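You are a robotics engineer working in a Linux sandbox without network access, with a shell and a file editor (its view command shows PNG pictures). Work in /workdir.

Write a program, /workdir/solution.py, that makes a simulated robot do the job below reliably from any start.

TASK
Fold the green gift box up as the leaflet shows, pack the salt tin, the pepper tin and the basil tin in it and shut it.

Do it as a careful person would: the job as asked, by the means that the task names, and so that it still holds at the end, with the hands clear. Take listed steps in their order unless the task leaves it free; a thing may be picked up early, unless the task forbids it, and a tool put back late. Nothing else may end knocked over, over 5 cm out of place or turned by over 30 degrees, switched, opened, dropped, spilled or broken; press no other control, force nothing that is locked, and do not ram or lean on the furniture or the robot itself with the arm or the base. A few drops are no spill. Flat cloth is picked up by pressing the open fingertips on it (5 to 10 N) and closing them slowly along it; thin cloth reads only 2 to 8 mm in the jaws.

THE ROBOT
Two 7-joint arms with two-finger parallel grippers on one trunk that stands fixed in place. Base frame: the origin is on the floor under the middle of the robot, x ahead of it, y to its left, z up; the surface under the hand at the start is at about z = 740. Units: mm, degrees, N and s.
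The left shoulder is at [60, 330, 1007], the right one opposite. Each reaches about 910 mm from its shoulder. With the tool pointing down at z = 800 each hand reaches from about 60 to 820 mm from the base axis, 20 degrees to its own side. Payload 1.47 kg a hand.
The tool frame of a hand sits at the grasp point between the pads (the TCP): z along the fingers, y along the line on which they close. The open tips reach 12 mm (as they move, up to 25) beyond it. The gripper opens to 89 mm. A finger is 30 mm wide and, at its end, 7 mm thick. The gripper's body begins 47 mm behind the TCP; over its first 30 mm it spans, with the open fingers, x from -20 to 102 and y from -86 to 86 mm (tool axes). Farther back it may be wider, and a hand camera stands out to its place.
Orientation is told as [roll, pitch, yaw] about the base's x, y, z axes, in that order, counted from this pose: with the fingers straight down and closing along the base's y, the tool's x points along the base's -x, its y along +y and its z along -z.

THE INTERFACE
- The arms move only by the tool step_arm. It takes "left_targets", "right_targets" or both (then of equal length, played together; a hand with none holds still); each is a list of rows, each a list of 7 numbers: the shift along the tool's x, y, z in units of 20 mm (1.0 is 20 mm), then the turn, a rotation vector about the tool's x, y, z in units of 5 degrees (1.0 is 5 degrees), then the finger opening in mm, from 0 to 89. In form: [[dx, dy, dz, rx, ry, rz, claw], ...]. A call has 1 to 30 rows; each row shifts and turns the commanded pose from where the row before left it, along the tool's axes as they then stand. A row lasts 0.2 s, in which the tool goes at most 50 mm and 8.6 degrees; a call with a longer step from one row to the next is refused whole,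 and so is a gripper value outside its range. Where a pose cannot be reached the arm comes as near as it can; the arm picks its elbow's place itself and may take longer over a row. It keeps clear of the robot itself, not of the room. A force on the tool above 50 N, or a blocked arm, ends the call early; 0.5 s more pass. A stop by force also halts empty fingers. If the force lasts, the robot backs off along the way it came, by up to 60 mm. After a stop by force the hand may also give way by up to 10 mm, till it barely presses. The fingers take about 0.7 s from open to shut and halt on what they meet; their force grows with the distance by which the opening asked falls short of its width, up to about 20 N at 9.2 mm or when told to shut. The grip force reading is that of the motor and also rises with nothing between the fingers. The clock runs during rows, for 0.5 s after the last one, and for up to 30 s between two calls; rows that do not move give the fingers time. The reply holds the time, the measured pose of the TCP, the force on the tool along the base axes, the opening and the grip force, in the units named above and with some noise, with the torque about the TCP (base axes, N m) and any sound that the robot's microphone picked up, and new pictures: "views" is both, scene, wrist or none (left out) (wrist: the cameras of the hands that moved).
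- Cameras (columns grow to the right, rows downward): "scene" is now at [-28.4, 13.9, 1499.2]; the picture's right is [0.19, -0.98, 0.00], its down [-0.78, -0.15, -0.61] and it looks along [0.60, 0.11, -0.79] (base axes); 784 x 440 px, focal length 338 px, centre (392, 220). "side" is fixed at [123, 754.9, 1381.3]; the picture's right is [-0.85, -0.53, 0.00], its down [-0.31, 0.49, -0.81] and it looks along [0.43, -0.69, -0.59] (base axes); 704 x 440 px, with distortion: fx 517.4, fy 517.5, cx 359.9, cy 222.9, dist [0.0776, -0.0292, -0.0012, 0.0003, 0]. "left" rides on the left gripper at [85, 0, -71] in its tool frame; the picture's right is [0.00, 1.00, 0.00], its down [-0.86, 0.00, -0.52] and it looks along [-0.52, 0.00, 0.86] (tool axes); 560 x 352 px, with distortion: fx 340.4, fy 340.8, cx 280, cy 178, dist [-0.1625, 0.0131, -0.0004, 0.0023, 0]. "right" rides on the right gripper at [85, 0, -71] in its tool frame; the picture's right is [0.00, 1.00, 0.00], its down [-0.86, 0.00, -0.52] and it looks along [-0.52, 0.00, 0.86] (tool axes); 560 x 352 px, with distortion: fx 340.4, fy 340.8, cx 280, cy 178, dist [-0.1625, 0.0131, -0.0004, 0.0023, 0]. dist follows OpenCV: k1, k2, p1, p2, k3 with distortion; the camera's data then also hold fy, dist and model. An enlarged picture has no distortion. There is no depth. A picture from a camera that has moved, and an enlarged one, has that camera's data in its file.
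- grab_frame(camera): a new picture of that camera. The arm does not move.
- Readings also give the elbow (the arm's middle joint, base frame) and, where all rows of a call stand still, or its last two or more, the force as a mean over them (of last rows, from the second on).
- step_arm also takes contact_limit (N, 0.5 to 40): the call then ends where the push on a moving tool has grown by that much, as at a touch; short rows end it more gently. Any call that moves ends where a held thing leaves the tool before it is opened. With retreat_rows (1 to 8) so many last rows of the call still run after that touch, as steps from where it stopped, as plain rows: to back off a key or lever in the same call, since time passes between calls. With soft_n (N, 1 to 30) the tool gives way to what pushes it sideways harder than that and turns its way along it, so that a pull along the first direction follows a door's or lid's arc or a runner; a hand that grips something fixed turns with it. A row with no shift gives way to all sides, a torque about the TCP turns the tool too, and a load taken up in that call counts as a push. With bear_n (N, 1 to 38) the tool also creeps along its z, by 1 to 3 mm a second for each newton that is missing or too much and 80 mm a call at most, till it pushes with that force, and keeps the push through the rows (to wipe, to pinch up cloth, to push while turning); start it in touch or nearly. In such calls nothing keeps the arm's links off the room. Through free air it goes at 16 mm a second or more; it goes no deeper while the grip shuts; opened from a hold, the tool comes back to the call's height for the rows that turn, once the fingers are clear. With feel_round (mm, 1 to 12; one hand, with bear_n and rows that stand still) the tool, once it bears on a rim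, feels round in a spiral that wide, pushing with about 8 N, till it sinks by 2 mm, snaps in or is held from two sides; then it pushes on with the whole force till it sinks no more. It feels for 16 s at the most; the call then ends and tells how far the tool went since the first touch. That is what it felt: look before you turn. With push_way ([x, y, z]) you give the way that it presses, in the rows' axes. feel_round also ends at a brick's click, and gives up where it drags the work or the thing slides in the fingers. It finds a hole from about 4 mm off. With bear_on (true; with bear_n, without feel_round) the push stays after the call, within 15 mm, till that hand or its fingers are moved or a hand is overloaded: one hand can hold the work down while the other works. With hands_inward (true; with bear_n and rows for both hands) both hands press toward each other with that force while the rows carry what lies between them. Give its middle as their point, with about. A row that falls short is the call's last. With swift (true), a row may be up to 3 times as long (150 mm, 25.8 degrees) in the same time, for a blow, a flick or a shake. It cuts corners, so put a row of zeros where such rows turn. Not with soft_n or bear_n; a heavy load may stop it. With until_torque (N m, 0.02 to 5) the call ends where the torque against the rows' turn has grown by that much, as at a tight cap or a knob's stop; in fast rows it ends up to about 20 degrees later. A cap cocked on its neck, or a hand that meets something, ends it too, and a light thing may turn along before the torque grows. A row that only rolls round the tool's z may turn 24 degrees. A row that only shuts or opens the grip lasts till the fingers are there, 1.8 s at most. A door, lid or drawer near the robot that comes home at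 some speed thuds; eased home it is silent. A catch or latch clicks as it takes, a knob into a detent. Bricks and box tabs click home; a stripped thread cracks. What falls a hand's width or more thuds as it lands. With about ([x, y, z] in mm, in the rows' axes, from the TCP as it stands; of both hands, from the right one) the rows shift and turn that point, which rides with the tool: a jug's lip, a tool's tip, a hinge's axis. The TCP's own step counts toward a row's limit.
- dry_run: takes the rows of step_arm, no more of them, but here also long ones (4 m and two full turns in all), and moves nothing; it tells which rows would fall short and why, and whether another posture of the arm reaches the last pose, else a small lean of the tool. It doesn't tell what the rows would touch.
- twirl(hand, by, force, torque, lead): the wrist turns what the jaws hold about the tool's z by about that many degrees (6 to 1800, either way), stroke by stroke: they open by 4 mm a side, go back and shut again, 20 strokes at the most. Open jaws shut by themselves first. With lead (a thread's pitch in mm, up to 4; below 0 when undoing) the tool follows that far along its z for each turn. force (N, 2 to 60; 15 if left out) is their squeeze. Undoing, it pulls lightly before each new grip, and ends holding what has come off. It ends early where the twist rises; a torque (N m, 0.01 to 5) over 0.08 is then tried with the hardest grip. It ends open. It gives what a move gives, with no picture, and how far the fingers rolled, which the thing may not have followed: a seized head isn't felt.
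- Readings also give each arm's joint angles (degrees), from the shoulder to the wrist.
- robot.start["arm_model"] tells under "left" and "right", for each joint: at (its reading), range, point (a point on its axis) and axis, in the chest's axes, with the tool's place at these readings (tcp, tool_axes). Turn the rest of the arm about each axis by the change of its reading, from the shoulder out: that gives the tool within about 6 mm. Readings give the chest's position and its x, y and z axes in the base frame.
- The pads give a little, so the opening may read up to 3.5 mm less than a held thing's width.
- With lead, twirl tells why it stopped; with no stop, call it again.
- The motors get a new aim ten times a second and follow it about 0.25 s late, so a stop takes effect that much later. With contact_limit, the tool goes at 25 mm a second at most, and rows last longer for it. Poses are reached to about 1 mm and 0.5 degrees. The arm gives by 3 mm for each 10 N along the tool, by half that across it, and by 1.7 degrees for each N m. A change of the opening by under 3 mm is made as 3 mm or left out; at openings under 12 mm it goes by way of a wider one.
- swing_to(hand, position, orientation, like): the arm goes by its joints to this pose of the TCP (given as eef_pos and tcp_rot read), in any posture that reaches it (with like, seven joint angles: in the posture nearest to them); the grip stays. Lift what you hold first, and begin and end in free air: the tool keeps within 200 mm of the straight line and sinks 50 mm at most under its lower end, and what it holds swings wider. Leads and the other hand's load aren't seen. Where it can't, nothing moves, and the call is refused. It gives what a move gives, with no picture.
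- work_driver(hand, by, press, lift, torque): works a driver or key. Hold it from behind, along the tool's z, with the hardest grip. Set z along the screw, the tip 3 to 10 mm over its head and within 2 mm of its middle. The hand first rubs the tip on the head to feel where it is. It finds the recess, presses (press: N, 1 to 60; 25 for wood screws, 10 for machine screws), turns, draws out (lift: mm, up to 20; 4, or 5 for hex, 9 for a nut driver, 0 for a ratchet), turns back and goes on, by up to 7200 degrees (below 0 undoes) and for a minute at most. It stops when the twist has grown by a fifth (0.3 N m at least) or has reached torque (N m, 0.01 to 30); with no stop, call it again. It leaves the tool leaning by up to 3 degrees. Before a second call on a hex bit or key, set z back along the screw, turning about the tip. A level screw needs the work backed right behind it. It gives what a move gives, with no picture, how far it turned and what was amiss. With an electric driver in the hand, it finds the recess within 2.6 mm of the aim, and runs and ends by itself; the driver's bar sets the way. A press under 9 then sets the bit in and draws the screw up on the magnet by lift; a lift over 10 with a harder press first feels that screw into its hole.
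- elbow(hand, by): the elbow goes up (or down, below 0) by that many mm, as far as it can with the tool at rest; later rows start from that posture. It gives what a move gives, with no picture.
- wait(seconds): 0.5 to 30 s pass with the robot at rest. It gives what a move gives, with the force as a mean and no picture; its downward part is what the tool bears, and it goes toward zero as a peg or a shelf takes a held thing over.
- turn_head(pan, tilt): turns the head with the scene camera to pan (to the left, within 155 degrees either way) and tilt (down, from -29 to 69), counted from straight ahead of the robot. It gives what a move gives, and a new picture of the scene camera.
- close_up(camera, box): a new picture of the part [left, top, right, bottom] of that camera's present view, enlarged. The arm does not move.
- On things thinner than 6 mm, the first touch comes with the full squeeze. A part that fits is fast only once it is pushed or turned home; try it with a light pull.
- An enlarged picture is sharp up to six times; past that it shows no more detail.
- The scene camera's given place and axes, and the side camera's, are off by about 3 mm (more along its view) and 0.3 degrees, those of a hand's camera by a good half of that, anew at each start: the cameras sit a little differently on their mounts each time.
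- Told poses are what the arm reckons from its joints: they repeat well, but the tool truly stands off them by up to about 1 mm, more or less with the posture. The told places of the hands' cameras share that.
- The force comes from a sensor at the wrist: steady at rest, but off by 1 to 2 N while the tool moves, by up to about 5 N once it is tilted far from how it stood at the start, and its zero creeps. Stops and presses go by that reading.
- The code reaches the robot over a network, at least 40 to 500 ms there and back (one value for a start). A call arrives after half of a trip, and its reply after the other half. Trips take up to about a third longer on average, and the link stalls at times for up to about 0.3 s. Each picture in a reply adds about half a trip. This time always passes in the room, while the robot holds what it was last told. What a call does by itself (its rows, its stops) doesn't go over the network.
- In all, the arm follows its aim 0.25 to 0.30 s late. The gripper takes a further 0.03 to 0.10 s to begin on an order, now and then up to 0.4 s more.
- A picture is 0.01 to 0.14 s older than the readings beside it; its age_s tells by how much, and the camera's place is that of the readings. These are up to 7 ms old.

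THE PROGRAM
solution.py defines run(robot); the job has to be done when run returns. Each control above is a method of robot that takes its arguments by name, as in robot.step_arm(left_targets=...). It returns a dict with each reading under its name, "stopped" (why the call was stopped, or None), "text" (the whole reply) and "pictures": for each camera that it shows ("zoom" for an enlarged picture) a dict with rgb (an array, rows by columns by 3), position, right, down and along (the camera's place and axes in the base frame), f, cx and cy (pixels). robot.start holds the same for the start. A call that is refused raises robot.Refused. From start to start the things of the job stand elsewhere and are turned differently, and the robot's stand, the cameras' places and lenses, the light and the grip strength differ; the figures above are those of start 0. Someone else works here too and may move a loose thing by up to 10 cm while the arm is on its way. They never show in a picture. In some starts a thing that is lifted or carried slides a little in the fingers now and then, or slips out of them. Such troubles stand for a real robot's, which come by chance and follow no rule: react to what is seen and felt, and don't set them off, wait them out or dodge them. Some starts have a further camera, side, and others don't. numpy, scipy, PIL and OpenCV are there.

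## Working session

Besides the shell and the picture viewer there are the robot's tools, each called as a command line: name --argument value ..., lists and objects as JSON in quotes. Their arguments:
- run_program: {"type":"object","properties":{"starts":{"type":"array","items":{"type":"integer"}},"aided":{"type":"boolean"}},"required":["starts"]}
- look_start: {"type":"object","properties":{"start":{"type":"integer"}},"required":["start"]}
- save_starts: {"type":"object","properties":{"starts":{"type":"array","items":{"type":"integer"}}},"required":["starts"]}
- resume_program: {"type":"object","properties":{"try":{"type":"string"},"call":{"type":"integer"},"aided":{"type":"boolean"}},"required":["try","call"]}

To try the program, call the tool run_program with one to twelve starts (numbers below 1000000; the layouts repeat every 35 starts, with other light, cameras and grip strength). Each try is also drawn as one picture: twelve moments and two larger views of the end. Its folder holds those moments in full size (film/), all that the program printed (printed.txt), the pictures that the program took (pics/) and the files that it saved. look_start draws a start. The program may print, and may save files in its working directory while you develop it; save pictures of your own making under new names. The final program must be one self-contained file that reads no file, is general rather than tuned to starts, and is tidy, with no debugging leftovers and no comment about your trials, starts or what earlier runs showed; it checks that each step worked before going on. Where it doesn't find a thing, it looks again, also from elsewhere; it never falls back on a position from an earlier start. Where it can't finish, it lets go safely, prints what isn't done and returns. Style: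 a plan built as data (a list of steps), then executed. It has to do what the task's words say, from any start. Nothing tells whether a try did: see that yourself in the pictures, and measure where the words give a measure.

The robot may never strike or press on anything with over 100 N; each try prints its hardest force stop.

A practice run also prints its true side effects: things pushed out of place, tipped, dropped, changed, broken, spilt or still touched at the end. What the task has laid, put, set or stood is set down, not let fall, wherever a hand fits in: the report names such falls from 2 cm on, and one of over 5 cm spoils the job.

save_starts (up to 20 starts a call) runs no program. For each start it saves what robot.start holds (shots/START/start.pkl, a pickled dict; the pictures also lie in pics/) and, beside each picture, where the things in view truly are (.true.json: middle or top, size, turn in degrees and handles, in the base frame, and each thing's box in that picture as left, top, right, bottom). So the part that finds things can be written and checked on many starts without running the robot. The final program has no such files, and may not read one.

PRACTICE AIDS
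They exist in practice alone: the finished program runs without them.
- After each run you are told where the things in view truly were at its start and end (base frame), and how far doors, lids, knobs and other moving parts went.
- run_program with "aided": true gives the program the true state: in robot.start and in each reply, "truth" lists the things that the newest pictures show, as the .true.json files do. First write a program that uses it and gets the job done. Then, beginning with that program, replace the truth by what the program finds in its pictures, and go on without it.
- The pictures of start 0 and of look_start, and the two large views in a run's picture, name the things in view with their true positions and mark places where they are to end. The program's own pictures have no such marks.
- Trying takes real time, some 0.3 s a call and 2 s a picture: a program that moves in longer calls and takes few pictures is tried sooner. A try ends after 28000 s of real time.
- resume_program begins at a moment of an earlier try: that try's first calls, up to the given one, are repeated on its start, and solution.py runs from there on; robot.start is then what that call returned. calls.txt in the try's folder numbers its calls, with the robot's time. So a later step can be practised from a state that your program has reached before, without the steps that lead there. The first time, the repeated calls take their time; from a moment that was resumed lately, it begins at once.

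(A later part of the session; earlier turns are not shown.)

```bash
cd /workdir; cat src/b_sight.py src/e_table.py
```

```text
# ---------------------------------------------------------------- sight

def ramp(values, low, high):
    return np.clip((values - low) / (high - low), 0, 1)


class View:
    """A picture with its camera, its colours balanced so that the table is white."""

    def __init__(self, picture, shift=(0, 0, 0), turn=np.eye(3)):
        self.position = np.array(picture["position"], float) + shift
        self.axes = turn @ np.c_[picture["right"], picture["down"], picture["along"]]
        self.focal = vec(picture["f"], picture.get("fy", picture["f"]))
        self.centre = vec(picture["cx"], picture["cy"])
        self.bend = picture.get("dist", (0, 0))[:2]
        rgb = cv2.GaussianBlur(picture["rgb"].astype(np.float32), (0, 0), 0.8) + 4
        pixels = rgb[::4, ::4].reshape(-1, 3)
        low, high = np.percentile(pixels[:, 2], (70, 90))
        pixels = pixels[(pixels[:, 2] >= low) & (pixels[:, 2] <= high)]
        self.rgb = rgb / np.median(pixels, 0)
        self.size = rgb.shape[1::-1]

    def project(self, points):
        local = (points - self.position) @ self.axes
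        flat = local[..., :2] / np.maximum(local[..., 2:], 1)
        r2 = np.minimum((flat ** 2).sum(-1, keepdims=True), 2)
        return flat * (1 + self.bend[0] * r2 + self.bend[1] * r2 ** 2) * self.focal + self.centre

    def from_above(self, image, xs, ys, z=TABLE_Z):
        """The image laid on a level plane: rows follow xs and columns ys."""
        grid = np.stack(np.meshgrid(xs, ys, [z], indexing="ij"), -1)[:, :, 0]
        return cv2.remap(image, (self.project(grid) - 0.5).astype(np.float32), None, cv2.INTER_LINEAR)

    def polygon(self, points):
        return np.round((self.project(points) - 0.5) * 16).astype(np.int32)

    def green(self):
        r, g, b = cv2.split(self.rgb)
        return ramp(1 - r / g, 0.07, 0.22) * ramp(b / g, 0.2, 0.35) * (1 - ramp(b / g, 0.97, 1.05))

    def brown(self):
        r, g, b = cv2.split(self.rgb)
        return ramp(1 - b / r, 0.12, 0.28) * ramp(r / g, 0.9, 1.05)

    def dark(self):
        return 1 - ramp(self.rgb.max(2), 0.2, 0.35)

    def tin_colour(self, tin):
        r, g, b = cv2.split(self.rgb)
        if tin == "salt":
            return ramp(b / np.maximum(r / 1.1, g), 1.12, 1.35) * ramp(b / r, 1.15, 1.4) * ramp(b, 0.15, 0.25)
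        if tin == "pepper":
            return ramp(r / np.maximum(g, b), 1.2, 1.6) * ramp(b / g, 0.68, 0.85) * ramp(r, 0.1, 0.18)
        return ramp(g / b, 1.35, 1.8) * ramp(r / g, 0.95, 1.05) * ramp(g, 0.12, 0.2)


def climb(score, values, moves, rounds, passes=4):
    """Coordinate search. A move is a direction in the values; a round is (step, reach in steps)."""
    values = np.array(values, float)
    best = score(values)
    for step, reach in rounds:
        for _ in range(passes):
            before = best
            for move in moves:
                start = values
                for k in (*range(-reach, 0), *range(1, reach + 1)):
                    tried = start + move * step * k
                    result = score(tried)
                    if result > best:
                        best, values = result, tried
            if best == before:
                break
    return values, best


class BoxMatch:
    """Scores a drawing of the box against the green faces and brown cut edges in a picture."""

    def __init__(self, view):
        self.view = view
        green, brown, dark = view.green(), view.brown(), view.dark()
        self.green = green
        face = np.maximum(2 * green - 1, np.maximum(brown, dark) - 1).astype(np.float32)
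        self.face = cv2.GaussianBlur(face, (0, 0), 1.5)
        self.edge = (self.face + 6 * cv2.GaussianBlur(brown, (0, 0), 1.5) - 0.5).astype(np.float32)

    def draw(self, place, angles):
        view, canvas, layers = self.view, np.zeros(self.green.shape, np.uint8), []
        for name, (turn, shift) in panel_frames(place, angles).items():
            corners = PANELS[name].outline @ turn.T + shift
            depth = np.inf if name == "floor" else norm(corners.mean(0) - view.position)
            layers.append((depth, name, corners, turn[:, 2]))
        for _, name, corners, normal in sorted(layers, key=lambda layer: -layer[0]):
            sight = view.position - corners
            half = normal * np.copysign(CARD / 2, sight[0] @ normal)
            near, far = view.polygon(np.array([corners + half, corners - half]))
            facing = (np.cross(np.roll(corners, -1, 0) - corners, normal) * sight).sum(1) > 0
            cv2.fillPoly(canvas, [near], 1, shift=4)
            for i in np.flatnonzero(facing):
                j = (i + 1) % len(near)
                cv2.fillConvexPoly(canvas, np.array([near[i], near[j], far[j], far[i]]),
                                   2 if CUT[name][i] else 1, shift=4)
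        return canvas

    def score(self, place, angles):
        canvas = self.draw(place, angles)
        return float(np.vdot(self.face, canvas == 1) + np.vdot(self.edge, canvas == 2))

    def agreement(self, place, angles):
        """How much greener the picture is just inside the drawing's outline than just outside it."""
        body = (self.draw(place, angles) > 0).astype(np.uint8)
        size = np.sqrt(body.sum())
        depth = (cv2.distanceTransform(body, cv2.DIST_L2, 3) - cv2.distanceTransform(1 - body, cv2.DIST_L2, 3))
        inside, outside = ((sign * depth > 0.015 * size) & (sign * depth < 0.06 * size) for sign in (1, -1))
        if size < 40 or not outside.any():
            return 0.0
        return float(self.green[inside].mean() - self.green[outside].mean())


def fit_box(match, place, angles, free):
    """Refines the box's place, and the angles named in free within their (low, high) limits."""
    names = list(free)
    low, high = np.array([free[name] for name in names]).reshape(-1, 2).T

    def score(values):
        if (values[3:] < low).any() or (values[3:] > high).any():
            return -np.inf
        return match.score(Place(*values[:3]), {**angles, **dict(zip(names, values[3:]))})

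    unit = np.eye(3 + len(names))
    slides, folds = [unit[0], unit[1], unit[2] * 0.5], list(unit[3:] * 1.5)
    chained = [folds[i] - folds[names.index(PANELS[name].parent)] for i, name in enumerate(names)
               if PANELS[name].parent in names and PANELS[name].axis[0]]
    values = [*place, *np.clip([angles[name] for name in names], low, high)]
    values, _ = climb(score, values, slides, ((4, 3), (1.5, 2)))
    values, _ = climb(score, values, folds + chained, ((2, 60),), passes=2)
    values, _ = climb(score, values, slides + folds + chained, ((1.5, 3), (0.6, 2), (0.25, 1)))
    return Place(*values[:3]), {**angles, **dict(zip(names, values[3:]))}


def search_box(view, table, angles):
    """Finds the box's outline anywhere on the table, at any yaw."""
    xs, ys = np.arange(-150, 1250, 5.0), np.arange(-900, 900, 5.0)
    seen = view.from_above(2 * view.green() - 1, xs, ys).astype(np.float32)
    seen[xs > table.front + 600] = 0
    best, middle = (-np.inf, None), vec(table.front + 200, 0, TABLE_Z)
    for yaw in range(-180, 180, 4):
        pattern = np.zeros((141, 141), np.float32)
        for name, (turn, shift) in panel_frames(Place(*middle[:2], yaw), angles).items():
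            rays = PANELS[name].outline @ turn.T + shift - view.position
            shadow = view.position + rays * (TABLE_Z - view.position[2]) / rays[:, 2:] - middle
            cv2.fillPoly(pattern, [np.round(shadow[:, 1::-1] / 5 + 70).astype(np.int32)], 1)
        _, score, _, (column, row) = cv2.minMaxLoc(cv2.matchTemplate(seen, pattern, cv2.TM_CCORR))
        if score > best[0]:
            best = score, Place(xs[row + 70], ys[column + 70], yaw)
    return best[1]


class Table(namedtuple("Table", "front left right")):
    """The table's edges, and the places on it where the box is worked on."""

    @property
    def work(self):
        return Place(490, (self.left + self.right) / 4, 0)

    @property
    def flat(self):
        """Where the flat lid stays well short of the leaflet."""
        return self.work._replace(x=min(self.work.x, self.front + 150))

    @property
    def edge(self):
        """Where the front wall juts out, so that a finger gets under it."""
        return self.work._replace(x=self.front + 81)


def find_table(view):
    """The front and side edges of the white table, which stands square to the robot."""
    xs, ys = np.arange(200, 700, 1.0), np.arange(-620, 620, 2.0)
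    blue = np.log(view.from_above(view.rgb[..., 2].copy(), xs, ys) + 0.02)
    blue = np.ma.masked_where(view.from_above(view.green(), xs, ys) > 0.3, blue)
    along = np.ma.median(blue[:, abs(ys) < 270], 1).filled(0)
    rise = int(np.argmax((along[16:] - along[:-16])[:280])) + 8
    top = np.median(along[rise + 25:rise + 45])
    front = xs[rise + 25 - np.argmax(along[rise + 25::-1] < top - 0.1)]
    across = np.ma.median(blue[(xs > front + 15) & (xs < front + 200)], 0).filled(0)
    fall, middles = across[:-8] - across[8:], ys[4:-4]
    left = middles[np.argmax(np.where(middles > 200, fall, -9))]
    right = middles[np.argmin(np.where(middles < -200, fall, 9))]
    return Table(front, left, right)


def spot_tin(view, tin, region, floor=0.0):
    """Roughly where a tin's colour is strongest within a region (x0, x1, y0, y1), or None."""
    xs, ys = np.arange(region[0], region[1], 2.0), np.arange(region[2], region[3], 2.0)
    seen = view.from_above(view.tin_colour(tin), xs, ys, TABLE_Z + floor + TIN_SIZE[2] / 2)
    weight = cv2.GaussianBlur(seen, (0, 0), 12, borderType=cv2.BORDER_CONSTANT)
    row, column = np.unravel_index(np.argmax(weight), weight.shape)
    return Place(xs[row], ys[column], 0) if weight[row, column] > 0.02 else None


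def fit_tin(view, tin, near):
    """The place of a tin that lies flat near a spot, found by its coloured rim and sides, or None."""
    colour = view.tin_colour(tin).astype(np.float32)
    evidence = colour - np.float32(0.25) * (view.rgb.min(2) > 0.45)
    label = TIN_CORNERS[[1, 3, 7, 5]] * (0.8, 0.88, 1)

    def drawing(values):
        place, canvas = Place(*values), np.zeros(colour.shape, np.uint8)
        cv2.fillConvexPoly(canvas, cv2.convexHull(view.polygon(place.points(TIN_CORNERS))), 1, shift=4)
        cv2.fillConvexPoly(canvas, view.polygon(place.points(label)), 2, shift=4)
        return canvas

    def score(values):
        canvas = drawing(values)
        return float(np.vdot(evidence, canvas == 1) + 0.3 * np.vdot(colour, canvas == 2))

    def on_top(image, reach):
        offsets = np.arange(-reach, reach + 1.0)
        return view.from_above(image, near.x + offsets, near.y + offsets, TABLE_Z + TIN_SIZE[2])

    def slid(yaw):
        pattern = on_top(np.float32(drawing((near.x, near.y, yaw)) == 1), 65)
        _, best, _, (column, row) = cv2.minMaxLoc(cv2.matchTemplate(on_top(evidence, 100), pattern, cv2.TM_CCORR))
        return best, (near.x + row - 35, near.y + column - 35, yaw)

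    values, _ = climb(score, max(map(slid, range(0, 180, 5)))[1], np.diag([1, 1, 2.0]), ((1.5, 2), (0.5, 2)))
    rim = drawing(values) == 1
    return Place(*values) if rim.any() and colour[rim].mean() > 0.3 else None


# ---------------------------------------------------------------- moving tins

TIN_OPENING = 60


def nearer_hand(place):
    return LEFT if place.y > 0 else RIGHT


def tin_grip(hand, place, pitch=0):
    """The grip across a tin on the table, the hand pitched toward its camera's side."""
    yaw = wrap(place.yaw + SIGN[hand] * 60, 180) - SIGN[hand] * 60
    return table_pose(hand, place.points(Z * 2.5), from_rpy(0, -pitch, yaw), 40).opened(28)


def pick_tin(job, hand, tin, pitch=0):
    """Finds a tin anew with the hand's camera from close above it, and lifts it."""
    arms = job.arms
    for _ in range(3):
        expected = job.tins[tin]
        arms.approach(hand, tin_grip(hand, expected, pitch).backed(100).opened(TIN_OPENING), 200)
        view = job.hand_view(hand)
        place = spot_tin(view, tin, (expected.x - 130, expected.x + 130, expected.y - 130, expected.y + 130))
        job.tins[tin] = place = place and fit_tin(view, tin, place)
        if not place:
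            raise Trouble(f"the {tin} tin is not where it was")
        if apart(place, expected) < 20:
            break
    arms.take(hand, tin_grip(hand, place, pitch), TIN_OPENING, 30, 0, ONE_TIN)
    arms.shift(hand, Z * 35, step=15)
    arms.check_hold(hand, ONE_TIN)


def set_down(arms, hand, pose, gap):
    """Lowers a held tin till it touches, and lets go of it."""
    arms.move(hand, pose.moved(Z * 20).opened(arms.aim[hand].gap), step=20)
    arms.check_hold(hand, ONE_TIN)
    arms.shift(hand, -Z * 25, contact_limit=3.5)
    arms.grip(hand, gap)
    arms.shift(hand, Z * 25, step=12)


def clearance(tin, points):
    outside = np.maximum(abs(tin.local(points)[:, :2]) - TIN_SIZE[:2] / 2, 0)
    return np.linalg.norm(outside, axis=1).min()


def free_spot(job, hand, tin, busy):
    """The nearest spot in easy reach that is clear of the busy points and of the other tins."""
    front, left, right = job.table
    others = [job.tins[other] for other in TINS if other != tin and other not in job.packed]
    spots = [Place(x, y, 0) for x in span(front + 55, front + 410, 15) for y in span(right + 40, left - 40, 10)]
    for margin in (28, 14):
        for spot in sorted(spots, key=lambda spot: apart(spot, job.tins[tin])):
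            if (nearer_hand(spot) == hand and 305 < norm(from_shoulder(hand, spot)) < 690
                    and all(apart(spot, other) > 95 for other in others) and clearance(spot, busy) > margin):
                return spot
    raise Trouble(f"there is no room for the {tin} tin")


def park_tin(job, tin, busy):
    hand = nearer_hand(job.tins[tin])
    goal = free_spot(job, hand, tin, busy)
    pick_tin(job, hand, tin)
    job.arms.move(hand, tin_grip(hand, goal).moved(Z * 35), step=25)
    set_down(job.arms, hand, tin_grip(hand, goal), TIN_OPENING)
    job.tins[tin] = goal
    job.arms.lift(hand, 120)


# ---------------------------------------------------------------- moving the flat blank

NOTCH = vec(134.5, 55, 0)


def turning_place(table, yaw):
    rim = Place(0, 0, yaw).points(BLANK_RIM)
    return Place(min(570, table.front + 200, table.front + 440 - rim[:, 0].max()), table.work.y - 60 * sin(yaw), yaw)


def cage_poses(hand, places, diagonal, slack):
    """Shut fingers in a notch between an ear and a side wall, going and turning with the blank."""
    toward = vec(1, diagonal, 0)
    toward *= -SIGN[hand] * np.sign(places[0].axes[1] @ (toward * NOTCH))
    turn = -SIGN[hand] * (places[-1].yaw - places[0].yaw)
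    yaw = -SIGN[hand] * np.clip(65, -10 - min(turn, 0), 135 - max(turn, 0))
    axes = places[0].axes.T @ from_rpy(0, 0, yaw)
    spot = toward * (NOTCH + abs(axes[:, :2]) @ (16, 6.3) + slack)
    return [table_pose(hand, place.points(spot), place.axes @ axes, 0) for place in places]


def next_leg(table, start, goal):
    """The diagonal to cage the blank by, and the places to which that hold takes it."""
    legs = []
    for diagonal in (1, -1):
        slant = wrap(start.yaw + 24 * diagonal, 180)
        turn = np.clip(slant + wrap(-start.yaw), -70, 70) - slant
        left_over = abs(wrap(start.yaw + turn))
        way = [turning_place(table, yaw) for yaw in wrap(start.yaw) + span(0, turn, 10) if abs(yaw) > 25]
        way = np.array([start._replace(yaw=wrap(start.yaw)), *way, *([goal] if left_over < 1 else [])])
        places = [Place(*way[0])]
        for a, b in zip(way, way[1:]):
            count = int(max(norm(b[:2] - a[:2]) / 12, abs(b[2] - a[2]) / 3)) + 2
            places += [Place(*values) for values in np.linspace(a, b, count)[1:]]
        cost = left_over + 5 * max(0, abs(slant) - 70) + abs(slant) / 100
        for hand in HANDS:
            spot = cage_poses(hand, [start], diagonal, 14)[0].point
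            cost += 2 * max(0, table.front - spot[0]) + max(0, norm(from_shoulder(hand, spot)) - 720)
        legs.append((cost, diagonal, places))
    return min(legs)[1:]


def busy_points(job):
    """Points of the table that the blank will sweep or the hands will need while folding."""
    table, place = job.table, job.place
    points = [table.work.points([(u, v, 0) for u in span(-232, 232, 25) for v in span(-230, 55, 25)]),
              table.flat.points(BLANK_RIM)]
    for _ in range(3):
        diagonal, places = next_leg(table, place, table.flat)
        for step in places[::2]:
            points += [step.points(BLANK_RIM), step.points([(153 * u, 73 * u * diagonal, 0) for u in (-1, 1)])]
        place = places[-1]
    return np.vstack(points)


def tins_in_the_way(job):
    busy = busy_points(job)
    return [tin for tin in TINS if clearance(job.tins[tin], busy) < 6]


def make_room(job):
    busy = busy_points(job)
    for tin in tins_in_the_way(job):
        park_tin(job, tin, busy)


def room_made(job):
    job.look()
    job.find_tins(TINS)
    return not tins_in_the_way(job)


def shift_blank(job, goal):
    """Cages the blank between two fingertips and slides it a leg of the way to its goal."""
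    arms, slack = job.arms, 8 if job.calibrated else 14
    diagonal, places = next_leg(job.table, job.place, getattr(job.table, goal))
    ways = {hand: [cage_poses(hand, places, diagonal, (u, slack, 0))[0] for u in (slack, 2)]
            + cage_poses(hand, places, diagonal, 2) for hand in HANDS}
    arms.play({hand: [way[0].moved(Z * 90), way[0].moved(Z * 30)] for hand, way in ways.items()}, loose=True)
    for hand, way in ways.items():
        if arms.move(hand, way[0].moved(-Z * 4), contact_limit=2):
            height = arms.aim[hand].point[2] - way[0].point[2]
            if height > 8:
                raise Trouble(f"the {hand} hand met something beside the blank")
            ways[hand] = [pose.moved(Z * (height - 0.8)) for pose in way]
    arms.play(ways, loose=True)
    arms.play({hand: [arms.aim[hand].moved(Z * 80)] for hand in HANDS}, loose=True)
    job.place = places[-1]


def blank_placed(job, goal):
    job.look()
    return apart(job.place, getattr(job.table, goal)) < (10 if job.calibrated else 25) and abs(wrap(job.place.yaw)) < 4
```

```bash
cd /workdir; ls runs | tail -8; for r in 069_start14 069_start10; do echo "=== $r"; awk '/^STEP 9/{f=1} /^STEP 11/{f=0} f' runs/$r/trace.txt | sed -E 's/ q=\[[^]]*\]//g' | cut -c1-215 | head -62; done
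```

```text
064_start2
065_start10
065_start5
066_start5
067_start5
068_start5
069_start10
069_start14
=== 069_start14
STEP 9 fold the right side up (call 173) table=[388.0, 490.8, -299.2]
  [174] t=371.1 take/approach L p=[424, 125, 880] F=[0, 0, 1] g=40.0  | fr=85 ba=70 li=7 lfe=87 lbe=89 rfe=86 @489,47,0
  [175] t=372.0 take/approach L p=[425, 125, 843] F=[0, 0, 1] g=40.0  | fr=85 ba=70 li=7 lfe=87 lbe=89 rfe=86 rbe=91 @489,47,0
  [176] t=374.8 take/slide_on L p=[430, 98, 796] F=[0, 0, 1] g=40.0  | fr=85 ba=70 li=7 lfe=87 lbe=89 rfe=86 rbe=91 @489,47,0
  [177] t=376.5 slide_on/grip L p=[430, 97, 796] F=[0, 0, 1] g=2.8  | fr=84 ba=70 li=7 lfe=87 lbe=89 rfe=86 rbe=91 @489,47,0
  [178] t=377.5 slide_on/wait L p=[430, 97, 796] F=[0, 0, 1] g=2.8 R p=[440, -340, 1020] F=[0, 0, 0] g=0.0  | fr=84 ba=70 li=7 lfe=87 lbe=89 rfe=86 rbe=91 @489,47,0
  [179] t=378.6 crease_side/hold_front L p=[436, 98, 796] F=[0, 0, 1] g=2.8  | fr=90 ba=70 li=7 lfe=87 lbe=89 rfe=86 rbe=91 @489,48,0
  [180] t=381.2 raise_side/approach R p=[494, -195, 880] F=[0, -1, 1] g=0.0  | fr=90 ba=70 li=7 lfe=87 lbe=89 rfe=86 @489,48,0
  [181] t=382.4 raise_side/approach R p=[494, -195, 775] F=[0, -1, 1] g=0.0  | fr=90 ba=70 lfe=87 lbe=89 rfe=86 @489,48,0
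  [182] t=383.9 crease_side/raise_side L p=[436, 109, 803] F=[0, 0, 1] g=2.8  | fr=90 ba=70 lfe=87 lbe=88 lo=11 rfe=86 @489,50,0
  [183] t=384.9 crease_side/raise_side R p=[494, -170, 767] F=[0, -2, 1] g=0.0  | fr=90 ba=70 lfe=87 lbe=88 lo=11 rfe=86 @490,50,0
  [184] t=386.1 crease_side/raise_side L p=[437, 98, 796] F=[0, 1, 1] g=2.8  | fr=90 ba=70 lfe=87 lbe=88 rfe=86 rbe=91 ro=12 rt=6 ri=6 @490,48,0
  [185] t=389.8 crease_side/raise_side R p=[494, -66, 851] F=[0, -2, 1] g=0.0  | fr=90 lfe=87 lbe=88 rfe=89 rbe=91 ro=85 rt=6 ri=5 @490,48,0
  [186] t=394.2 crease_side/raise_side R p=[494, -33, 801] F=[0, -1, 3] g=58.9  | fr=90 ba=71 lfe=87 lbe=88 rfe=90 rbe=101 ro=90 rt=66 ri=30 @490,48,0
  [187] t=396.8 crease_side/curl R p=[496, -30, 798] F=[-7, 2, 13] g=26.7  | fr=89 ba=70 lfe=87 lbe=88 rfe=89 rbe=89 ro=89 rt=45 ri=109 @494,50,2
  [188] t=400.4 crease_side/wait L p=[439, 98, 796] F=[5, -1, -3] g=3.1 R p=[496, -30, 797] F=[-7, 2, 14] g=26.0  | fr=89 ba=71 lfe=87 lbe=88 rfe=90 rbe=89 ro=90 rt=43 ri=112 @494,50,2
  [189] t=403.0 crease_side/curl R p=[494, -34, 799] F=[1, -4, 0] g=58.3  | fr=90 ba=71 lfe=87 lbe=88 rfe=89 rbe=87 ro=84 rt=37 ri=71 @489,49,0
  [190] t=404.6 crease_side/leave_sprung R p=[494, -70, 818] F=[0, -1, 1] g=88.3  | fr=90 lfe=87 lbe=88 rfe=86 rbe=87 ro=50 rt=33 ri=63 @490,48,0
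  [191] t=405.7 crease_side/leave_sprung R p=[493, -120, 878] F=[0, -1, 0] g=88.3  | fr=90 ba=71 lfe=87 lbe=88 rbe=87 ro=50 rt=33 ri=63 @490,48,0
  [192] t=407.1 rest/lift R p=[494, -120, 1020] F=[0, -2, 1] g=88.3  | fr=90 ba=71 li=7 lfe=87 lbe=88 rfe=86 ri=63 @490,48,0
  [193] t=409.5 crease_side/rest R p=[440, -340, 1020] F=[1, 0, 0] g=88.3  | fr=90 ba=71 li=7 lfe=87 lbe=88 rfe=86 ri=63 @490,48,0
  [194] t=410.5 crease_side/rest R p=[440, -340, 1019] F=[0, 0, 0] g=88.3  | fr=90 ba=71 li=7 lfe=87 lbe=88 rfe=86 ri=63 @490,48,0
  [195] t=411.9 release/grip L p=[436, 98, 796] F=[0, 0, 1] g=30.1  | fr=85 ba=71 li=7 lfe=87 lbe=88 rfe=86 ri=63 @490,48,0
  [196] t=412.9 crease_side/release L p=[436, 136, 861] F=[0, 0, 1] g=30.1  | fr=85 ba=71 li=7 lfe=87 lbe=88 rfe=86 @490,48,0
  [197] t=414.3 rest/lift L p=[436, 136, 1020] F=[0, 0, 1] g=30.1  | fr=85 ba=71 li=7 lfe=87 lbe=88 ri=63 @490,48,0
  [198] t=416.4 rest L p=[440, 340, 1020] F=[0, 0, 0] g=30.1  | li=7 lfe=87 lbe=88 rt=33 ri=63 @490,48,0
  [199] t=417.2 rest L p=[440, 340, 1020] F=[0, 0, 0] g=30.1  | li=7 lfe=87 lbe=88 rt=33 ri=63 @490,48,0
  [200] close_up
LOOK [200] [490.6, 48.2, 0.0] err=[0.6, 0.2, 0.0] fr=84/85? ba=76/71? li=1/7 lfe=86/87 lbe=88/88 rfe=85/86? rbe=95/87? ro=48/50? rt=54/33 ri=44/63 1.3s
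STEP 10 fold the left side up and latch it (call 200) table=[388.0, 490.8, -299.2]
  [201] t=422.1 take/approach R p=[586, -137, 971] F=[0, -2, 1] g=85.2  | ba=71 li=7 rfe=86 rbe=87 ro=50 rt=33 ri=63 @490,48,0
  [202] t=423.1 take/approach R p=[585, -137, 911] F=[0, -2, 0] g=85.2  | fr=85 ba=71 li=7 rfe=86 rbe=87 ro=50 rt=33 ri=63 @490,48,0
  [203] t=427.2 take/slide_on R p=[576, -62, 868] F=[0, -2, 1] g=85.2  | fr=85 ba=71 li=7 rfe=86 rbe=87 ro=50 rt=33 ri=63 @490,48,0
  [204] t=429.1 slide_on/grip R p=[576, -62, 868] F=[0, -2, 1] g=3.1  | fr=85 ba=71 li=6 rfe=86 rbe=87 ro=50 rt=33 ri=63 @486,48,-1
  [205] t=430.1 slide_on/wait L p=[440, 340, 1020] F=[0, 0, 0] g=30.1 R p=[576, -62, 868] F=[0, -2, 1] g=3.1  | fr=85 ba=71 li=6 rfe=86 rbe=87 ro=50 rt=33 ri=63 @486,48,-1
  [206] t=432.0 latch_first_side R p=[564, -61, 871] F=[0, -2, 3] g=2.8  | fr=85 ba=76 li=8 rfe=86 rbe=87 ro=50 rt=33 ri=63 @489,49,0
  [207] t=434.6 raise_side/approach L p=[494, 291, 880] F=[0, 0, 1] g=0.0  | ba=76 li=9 rfe=86 rbe=87 ro=50 rt=33 ri=63 @489,49,0
  [208] t=435.8 raise_side/approach L p=[494, 291, 775] F=[0, 0, 1] g=0.0  | li=9 rfe=86 rbe=87 ro=50 rt=33 ri=63 @489,49,0
  [209] t=437.3 latch_first_side/raise_side R p=[563, -86, 864] F=[0, -1, 3] g=3.1  | li=9 rfe=86 rbe=87 ro=50 rt=33 ri=63 @488,47,0
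  [210] t=439.1 latch_first_side/raise_side L p=[494, 267, 768] F=[0, 0, 1] g=0.0  | li=9 rfe=86 rbe=87 ro=50 rt=33 ri=63 @488,47,0
  [211] t=440.4 latch_first_side/raise_side R p=[563, -62, 871] F=[1, -2, 4] g=3.1  | li=9 lbe=88 lo=12 lt=6 li=5 rbe=87 ro=50 rt=33 ri=63 @488,49,0
  [212] t=444.0 latch_first_side/raise_side L p=[494, 162, 852] F=[0, 1, 1] g=0.0  | li=9 lfe=89 lbe=88 lo=86 lt=6 li=5 rbe=87 rt=33 ri=63 @486,47,1
  [213] t=447.8 latch_first_side/raise_side L p=[494, 130, 800] F=[0, 1, 4] g=58.9  | ba=76 lfe=100 lbe=99 lo=91 lt=66 li=32 rbe=87 rt=33 ri=63 rw=2 @485,45,2
  [214] t=450.7 latch_first_side/curl L p=[499, 130, 796] F=[-2, -2, 6] g=23.9  | fr=84 ba=76 lfe=89 lbe=90 lo=89 lt=54 li=105 rbe=87 ri=63 @490,48,-1
  [215] t=453.9 latch_first_side/curl L p=[495, 130, 800] F=[0, 2, 1] g=56.7  | ba=76 lfe=88 lbe=88 lo=84 lt=41 li=68 rbe=87 rt=33 ri=63 @485,46,1
  [216] t=455.5 latch_first_side R p=[542, -62, 872] F=[2, -3, 5] g=2.8  | ba=83 lfe=89 lbe=89 lo=86 lt=40 li=67 lw=-10 rbe=87 rt=33 ri=63 @484,46,0
  [217] t=458.1 press_home/curl L p=[499, 133, 791] F=[-1, 0, 2] g=14.3  | ba=87 lfe=90 lbe=90 lo=90 lt=62 li=110 rbe=87 rt=33 ri=63 rw=-2 @492,48,-2
  [218] t=459.6 latch_first_side/press_home L p=[500, 133, 788] F=[0, -1, 3] g=10.5  | ba=88 lfe=90 lbe=90 lo=90 lt=63 li=117 rbe=87 rt=33 ri=63 rw=-2 @492,48,-2
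  [219] t=460.7 press_home/press L p=[500, 134, 784] F=[0, 0, -1] g=9.9 stopped in row 3 (left hand): the held thing left the tool;  | ba=88 lfe=90 lbe=90 lo=90 lt=63 li=117 rbe=87 rt=33 ri=63 rw=-2 @491,49,-2
  [220] t=461.9 press_home/press L p=[500, 132, 781] F=[-3, 3, 14] g=10.8  heard: click, click | ba=88 lfe=90 lbe=90 lo=90 lt=80 li=100 rbe=87 rt=33 ri=63 rw=-2 @492,48,-2
  [221] t=464.0 press_home/grip L p=[500, 132, 781] F=[0, -1, 1] g=14.3  | fr=88 ba=88 lfe=90 lbe=90 lo=90 lt=79 li=100 rt=33 ri=63 rw=-2 @491,48,-2
  [222] t=465.9 press_home/press L p=[500, 130, 778] F=[-4, 5, 27] g=14.9  | fr=88 ba=88 lfe=90 lbe=90 lo=90 lt=88 li=92 rt=33 ri=63 rw=-2 @492,48,-2
  [223] t=467.3 latch_first_side/press_home L p=[498, 134, 781] F=[1, -2, 6] g=14.3  | fr=88 ba=88 lfe=90 lbe=90 lo=90 lt=87 li=93 rt=33 ri=63 @490,49,-2
  [224] t=469.2 release/grip L p=[498, 134, 781] F=[0, 0, 1] g=25.7  | ba=88 lfe=90 lbe=90 lo=90 lt=87 li=93 rbe=87 rt=33 ri=63 @491,47,-1
  [225] t=470.6 press_home/release L p=[446, 135, 865] F=[0, -1, 1] g=25.7  | li=5 lfe=90 lo=90 lt=87 li=93 rbe=87 ro=50 rt=33 ri=63 @491,47,-1
  [226] t=472.2 rest/lift L p=[442, 134, 1015] F=[0, -1, 0] g=25.7  | fr=88 ba=88 li=5 rfe=86 rbe=87 ro=50 rt=33 ri=63 @491,47,-1
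  [227] t=475.3 latch_first_side/rest L p=[432, 340, 1015] F=[0, 0, 0] g=25.7  | fr=88 ba=88 li=5 rfe=86 rbe=87 ro=50 rt=33 ri=63 @491,47,-1
  [228] t=476.2 latch_first_side/rest L p=[440, 340, 1020] F=[0, 0, 0] g=25.7  | fr=88 ba=88 li=5 rfe=86 rbe=87 ro=50 rt=33 ri=63 @491,47,-1
  [229] t=478.0 release/grip R p=[541, -62, 873] F=[0, -2, 1] g=69.8  | fr=88 ba=88 li=5 rfe=86 rbe=87 ro=50 rt=33 ri=63 @491,47,-1
  [230] t=479.2 latch_first_side/release R p=[537, -137, 917] F=[0, -2, 1] g=69.8  | fr=88 ba=88 li=5 rfe=86 rbe=87 ro=50 rt=33 ri=63 @491,47,-1
  [231] t=480.6 rest/lift R p=[538, -138, 1022] F=[0, -2, 0] g=69.8  | ba=88 li=5 lt=87 rfe=86 rbe=87 ro=50 rt=33 ri=63 @491,47,-1
  [232] t=483.1 rest R p=[439, -340, 1022] F=[0, 0, 0] g=69.8  | li=5 lfe=90 lbe=90 lo=90 lt=87 li=93 rt=33 ri=63 @491,47,-1
=== 069_start10
STEP 9 fold the right side up (call 191) table=[385.5, 339.8, -450.2]
  [192] t=421.5 take/approach L p=[423, 50, 880] F=[2, 0, 0] g=40.0  | fr=84 ba=71 lfe=88 lbe=88 rfe=86 @490,-27,0
  [193] t=422.4 take/approach L p=[422, 51, 842] F=[2, 0, -1] g=40.0  | fr=84 ba=71 lfe=88 lbe=88 rfe=86 rbe=89 @490,-27,0
  [194] t=425.3 take/slide_on L p=[429, 23, 796] F=[2, 0, 0] g=40.0  | fr=84 ba=71 lfe=88 lbe=88 rfe=86 rbe=89 @490,-27,0
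  [195] t=427.0 slide_on/grip L p=[429, 23, 795] F=[2, 0, 0] g=3.0  | fr=83 ba=71 lfe=88 lbe=88 rfe=86 rbe=89 @489,-26,0
  [196] t=428.1 slide_on/wait L p=[429, 23, 795] F=[2, 0, 0] g=3.0 R p=[440, -340, 1020] F=[0, 0, 0] g=0.0  | fr=83 ba=71 lfe=88 lbe=88 rfe=86 rbe=89 @489,-26,0
  [197] t=429.2 crease_side/hold_front L p=[436, 22, 796] F=[2, 0, -1] g=3.0  | fr=89 ba=71 lfe=88 lbe=88 rfe=86 rbe=89 @490,-27,0
  [198] t=432.5 raise_side/approach R p=[494, -271, 880] F=[0, 1, 0] g=0.0  | fr=89 ba=71 lfe=88 lbe=88 rfe=86 @490,-27,0
  [199] t=433.8 raise_side/approach R p=[494, -270, 775] F=[0, 1, 0] g=0.0  | fr=89 ba=71 lfe=88 lbe=88 rfe=86 @490,-27,0
  [200] t=435.3 crease_side/raise_side L p=[436, 34, 802] F=[2, 0, 0] g=3.0  | fr=90 ba=71 lfe=88 lbe=88 lo=10 rfe=86 @490,-25,0
  [201] t=436.4 crease_side/raise_side R p=[494, -246, 768] F=[0, 0, 0] g=0.0  | fr=90 ba=71 lfe=88 lbe=88 lo=10 rfe=86 @490,-25,0
  [202] t=437.9 crease_side/raise_side L p=[436, 23, 796] F=[2, 1, 0] g=3.3  | fr=90 ba=71 lfe=88 lbe=88 rfe=86 rbe=89 ro=12 rt=6 ri=6 @490,-27,0
  [203] t=441.6 crease_side/raise_side R p=[494, -142, 853] F=[0, -1, 0] g=0.0  | fr=90 lfe=88 lbe=88 rfe=89 rbe=89 ro=85 rt=6 ri=6 @490,-27,0
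  [204] t=445.4 crease_side/raise_side R p=[494, -109, 801] F=[0, -1, 2] g=58.1  | fr=90 ba=71 lfe=88 lbe=88 rfe=90 rbe=100 ro=90 rt=65 ri=33 @490,-26,1
  [205] t=448.1 crease_side/curl R p=[495, -106, 799] F=[-7, 3, 14] g=26.3  | fr=89 ba=71 lfe=88 lbe=88 rfe=89 rbe=89 ro=89 rt=46 ri=108 @494,-25,2
  [206] t=451.8 crease_side/wait L p=[438, 22, 796] F=[8, -3, -5] g=3.3 R p=[495, -107, 799] F=[-7, 3, 13] g=25.2  | fr=89 ba=72 lfe=88 lbe=88 rfe=90 rbe=89 ro=90 rt=43 ri=112 @495,-25,2
  [207] t=455.1 crease_side/curl R p=[494, -109, 801] F=[0, -2, 0] g=64.4  | fr=90 ba=72 lfe=88 lbe=88 rfe=88 rbe=88 ro=78 rt=35 ri=72 @490,-27,0
  [208] t=456.8 crease_side/leave_sprung R p=[494, -146, 818] F=[0, 1, 0] g=88.1  | fr=90 lfe=88 lbe=88 rfe=86 rbe=88 ro=50 rt=31 ri=63 @490,-27,0
  [209] t=458.0 crease_side/leave_sprung R p=[494, -196, 878] F=[0, 1, 0] g=88.1  | fr=90 ba=71 lfe=88 lbe=88 rbe=88 ro=50 rt=31 ri=63 @490,-27,0
  [210] t=460.3 rest/lift R p=[495, -196, 1019] F=[0, 0, 0] g=88.1  | fr=90 ba=71 lfe=88 lbe=88 rfe=86 ri=63 @490,-27,0
  [211] t=463.0 crease_side/rest R p=[441, -340, 1019] F=[0, 1, 0] g=88.1  | fr=90 ba=71 lfe=88 lbe=88 rfe=86 ri=63 @490,-27,0
  [212] t=464.7 crease_side/rest R p=[440, -340, 1021] F=[0, 0, 0] g=88.1  | fr=90 ba=71 lfe=88 lbe=88 rfe=86 ri=63 @490,-27,0
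  [213] t=466.2 release/grip L p=[436, 23, 796] F=[2, 0, -1] g=30.0  | fr=84 ba=72 lfe=88 lbe=88 rfe=86 ri=63 @490,-27,0
  [214] t=467.3 crease_side/release L p=[436, 61, 861] F=[2, 0, -1] g=30.0  | fr=84 ba=72 lfe=88 lbe=88 rfe=86 @490,-27,0
  [215] t=468.8 rest/lift L p=[435, 60, 1020] F=[2, 0, -1] g=30.0  | fr=84 ba=72 lfe=88 lbe=88 ri=63 @490,-27,0
  [216] t=470.9 rest L p=[440, 340, 1020] F=[0, -1, -1] g=30.0  | lfe=88 rfe=86 rbe=88 ro=50 rt=31 ri=63 @490,-27,0
  [217] t=471.8 rest L p=[440, 340, 1020] F=[0, -1, 0] g=30.0  | lfe=88 rfe=86 rbe=88 ro=50 rt=31 ri=63 @490,-27,0
  [218] close_up
LOOK [218] [487.9, -27.6, 0.0] err=[-2.1, -0.6, 0.0] fr=83/84? ba=74/72? li=-4/1? lfe=87/88 lbe=88/88? rfe=82/86 rbe=78/88 ro=49/50 rt=50/31 ri=45/63 1.4s
STEP 10 fold the left side up and latch it (call 218) table=[385.5, 339.8, -450.2]
  [219] t=476.1 take/approach R p=[596, -212, 970] F=[0, 0, 0] g=84.7  | fr=84 ba=72 rfe=86 rbe=88 ro=50 rt=31 ri=63 @490,-27,0
  [220] t=477.1 take/approach R p=[595, -212, 907] F=[0, 0, 0] g=84.7  | fr=84 ba=72 rfe=86 rbe=88 ro=50 rt=31 ri=63 @490,-27,0
  [221] t=481.3 take/slide_on R p=[581, -137, 866] F=[0, 1, 0] g=84.7  | fr=84 ba=72 rfe=86 rbe=88 ro=50 rt=31 ri=63 @490,-27,0
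  [222] t=483.2 slide_on/grip R p=[581, -137, 865] F=[0, 1, 0] g=3.3  | fr=84 ba=71 rfe=86 rbe=88 ro=50 rt=31 ri=63 @487,-26,-1
  [223] t=484.3 slide_on/wait L p=[440, 340, 1020] F=[0, -1, 0] g=30.0 R p=[581, -137, 865] F=[0, 1, 0] g=3.3  | fr=84 ba=71 rfe=86 rbe=88 ro=50 rt=31 ri=63 @487,-26,-1
  [224] t=485.6 latch_first_side R p=[560, -137, 870] F=[0, 0, 0] g=3.0  | fr=84 ba=82 li=3 rfe=86 rbe=88 ro=50 rt=31 ri=63 @493,-27,0
  [225] t=488.1 raise_side/approach L p=[492, 215, 880] F=[3, 0, -1] g=0.0  | ba=83 li=2 rfe=86 rbe=88 ro=50 rt=31 ri=63 @493,-27,0
  [226] t=489.4 raise_side/approach L p=[492, 215, 776] F=[3, 0, -1] g=0.0  | li=2 rfe=86 rbe=88 ro=50 rt=31 ri=63 @493,-27,0
  [227] t=490.9 latch_first_side/raise_side R p=[560, -162, 864] F=[0, 0, 0] g=3.3  | li=2 rfe=86 rbe=88 ro=50 rt=31 ri=63 @494,-28,-1
  [228] t=492.0 latch_first_side/raise_side L p=[492, 190, 767] F=[3, 0, -1] g=0.0  | li=2 rfe=86 rbe=88 ro=50 rt=31 ri=63 @494,-28,-1
  [229] t=493.2 latch_first_side/raise_side R p=[560, -138, 870] F=[0, 0, 0] g=3.0  | li=2 lfe=88 lo=12 lt=6 li=6 rbe=88 ro=50 rt=31 ri=63 @494,-26,-1
  [230] t=496.9 latch_first_side/raise_side L p=[492, 87, 852] F=[4, 1, -1] g=0.0  | lfe=88 lbe=89 lo=85 lt=6 li=6 rbe=88 rt=31 ri=63 @493,-28,1
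  [231] t=500.8 latch_first_side/raise_side L p=[491, 54, 800] F=[3, 0, 1] g=58.8  | ba=84 lfe=91 lbe=91 lo=90 lt=83 li=11 rbe=88 rt=31 ri=63 rw=3 @490,-30,3
  [232] t=503.5 latch_first_side/curl L p=[496, 55, 793] F=[-1, 0, 6] g=21.5  | fr=84 ba=87 lfe=90 lbe=90 lo=90 lt=91 li=72 rt=31 ri=63 @499,-28,0
  [233] t=506.8 latch_first_side/curl L p=[492, 54, 800] F=[2, 2, -2] g=55.5  | ba=85 lfe=88 lbe=88 lo=84 lt=63 li=43 rbe=88 rt=31 ri=63 rw=3 @491,-31,3
  [234] t=508.4 latch_first_side R p=[538, -138, 872] F=[0, -2, 0] g=3.0  | ba=88 lfe=89 lbe=89 lo=88 lt=59 li=42 lw=-9 rbe=88 rt=31 ri=63 @486,-28,-1
  [235] t=511.7 press_home/curl L p=[496, 55, 794] F=[-1, 0, 7] g=20.7  | fr=84 ba=91 lfe=90 lbe=90 lo=90 lt=89 li=74 rt=31 ri=63 rw=-3 @495,-28,-3
  [236] t=513.2 latch_first_side/press_home L p=[496, 53, 794] F=[-1, -1, 13] g=21.1  | fr=84 ba=91 lfe=90 lbe=90 lo=90 lt=89 li=74 rt=31 ri=63 rw=-3 @495,-27,-3
  [237] t=514.9 press_home/press L p=[496, 54, 794] F=[-1, 0, 13] g=20.7  | fr=84 ba=91 lfe=90 lbe=90 lo=90 lt=88 li=75 rt=31 ri=63 rw=-3 @495,-27,-3
  [238] t=516.5 press_home/press L p=[496, 54, 794] F=[-3, 1, 19] g=20.7  | fr=84 ba=91 lfe=90 lbe=90 lo=90 lt=87 li=77 rt=31 ri=63 rw=-3 @495,-27,-3
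  [239] t=518.2 press_home/press L p=[496, 54, 794] F=[-3, 3, 24] g=20.7  | fr=84 ba=91 lfe=90 lbe=90 lo=90 lt=86 li=78 rt=31 ri=63 rw=-3 @495,-27,-3
  [240] t=519.9 press_home/press L p=[496, 53, 794] F=[-5, 5, 28] g=20.7  | fr=84 ba=91 lfe=90 lbe=90 lo=90 lt=86 li=78 rt=31 ri=63 rw=-3 @495,-27,-3
  [241] t=521.6 press_home/press L p=[497, 53, 793] F=[-4, 6, 34] g=20.7  | fr=84 ba=91 lfe=90 lbe=90 lo=90 lt=85 li=79 rt=31 ri=63 rw=-3 @495,-27,-3
  [242] t=524.4 press_home/grip L p=[496, 56, 793] F=[0, 2, 2] g=18.9  | fr=84 ba=91 lfe=90 lbe=90 lo=90 lt=80 li=87 rt=31 ri=63 rw=-3 @495,-26,-4
  [243] t=526.2 press_home/press L p=[497, 54, 789] F=[-2, 7, 24] g=20.0  | fr=84 ba=91 lfe=90 lbe=90 lo=90 lt=79 li=89 rt=31 ri=63 rw=-3 @495,-27,-3
  [244] t=527.3 latch_first_side/press_home L p=[497, 55, 788] F=[4, -2, 17] g=18.9  | fr=84 ba=91 lfe=90 lbe=90 lo=90 lt=77 li=91 rt=31 ri=63 rw=-3 @495,-27,-3
  [245] t=530.0 press_home/curl L p=[489, 56, 795] F=[2, 2, -2] g=58.8  | fr=84 ba=91 lfe=87 lbe=89 lo=78 lt=57 li=58 lw=-5 rt=31 ri=63 @489,-28,-1
  [246] t=533.3 press_home/curl L p=[493, 58, 788] F=[0, 0, 4] g=18.1  | fr=84 ba=91 lfe=89 lbe=90 lo=89 lt=78 li=91 rt=31 ri=63 rw=-4 @495,-26,-4
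  [247] t=535.3 latch_first_side/press_home L p=[493, 59, 787] F=[-2, 2, 12] g=14.1  | fr=84 ba=91 lfe=90 lbe=90 lo=90 lt=69 li=107 rt=31 ri=63 rw=-3 @495,-26,-4
  [248] t=537.0 press_home/press L p=[493, 58, 787] F=[-2, 3, 13] g=14.1  | fr=84 ba=91 lfe=90 lbe=90 lo=90 lt=69 li=107 rt=31 ri=63 rw=-3 @495,-26,-4
  [249] t=538.7 press_home/press L p=[494, 58, 785] F=[-2, 3, 18] g=14.1  | fr=84 ba=91 lfe=90 lbe=90 lo=90 lt=69 li=107 rt=31 ri=63 rw=-3 @495,-26,-3
  [250] t=540.4 press_home/press L p=[495, 58, 780] F=[-1, 4, 24] g=14.1  | fr=84 ba=91 lfe=90 lbe=90 lo=90 lt=69 li=107 rt=31 ri=63 rw=-3 @495,-26,-3
```

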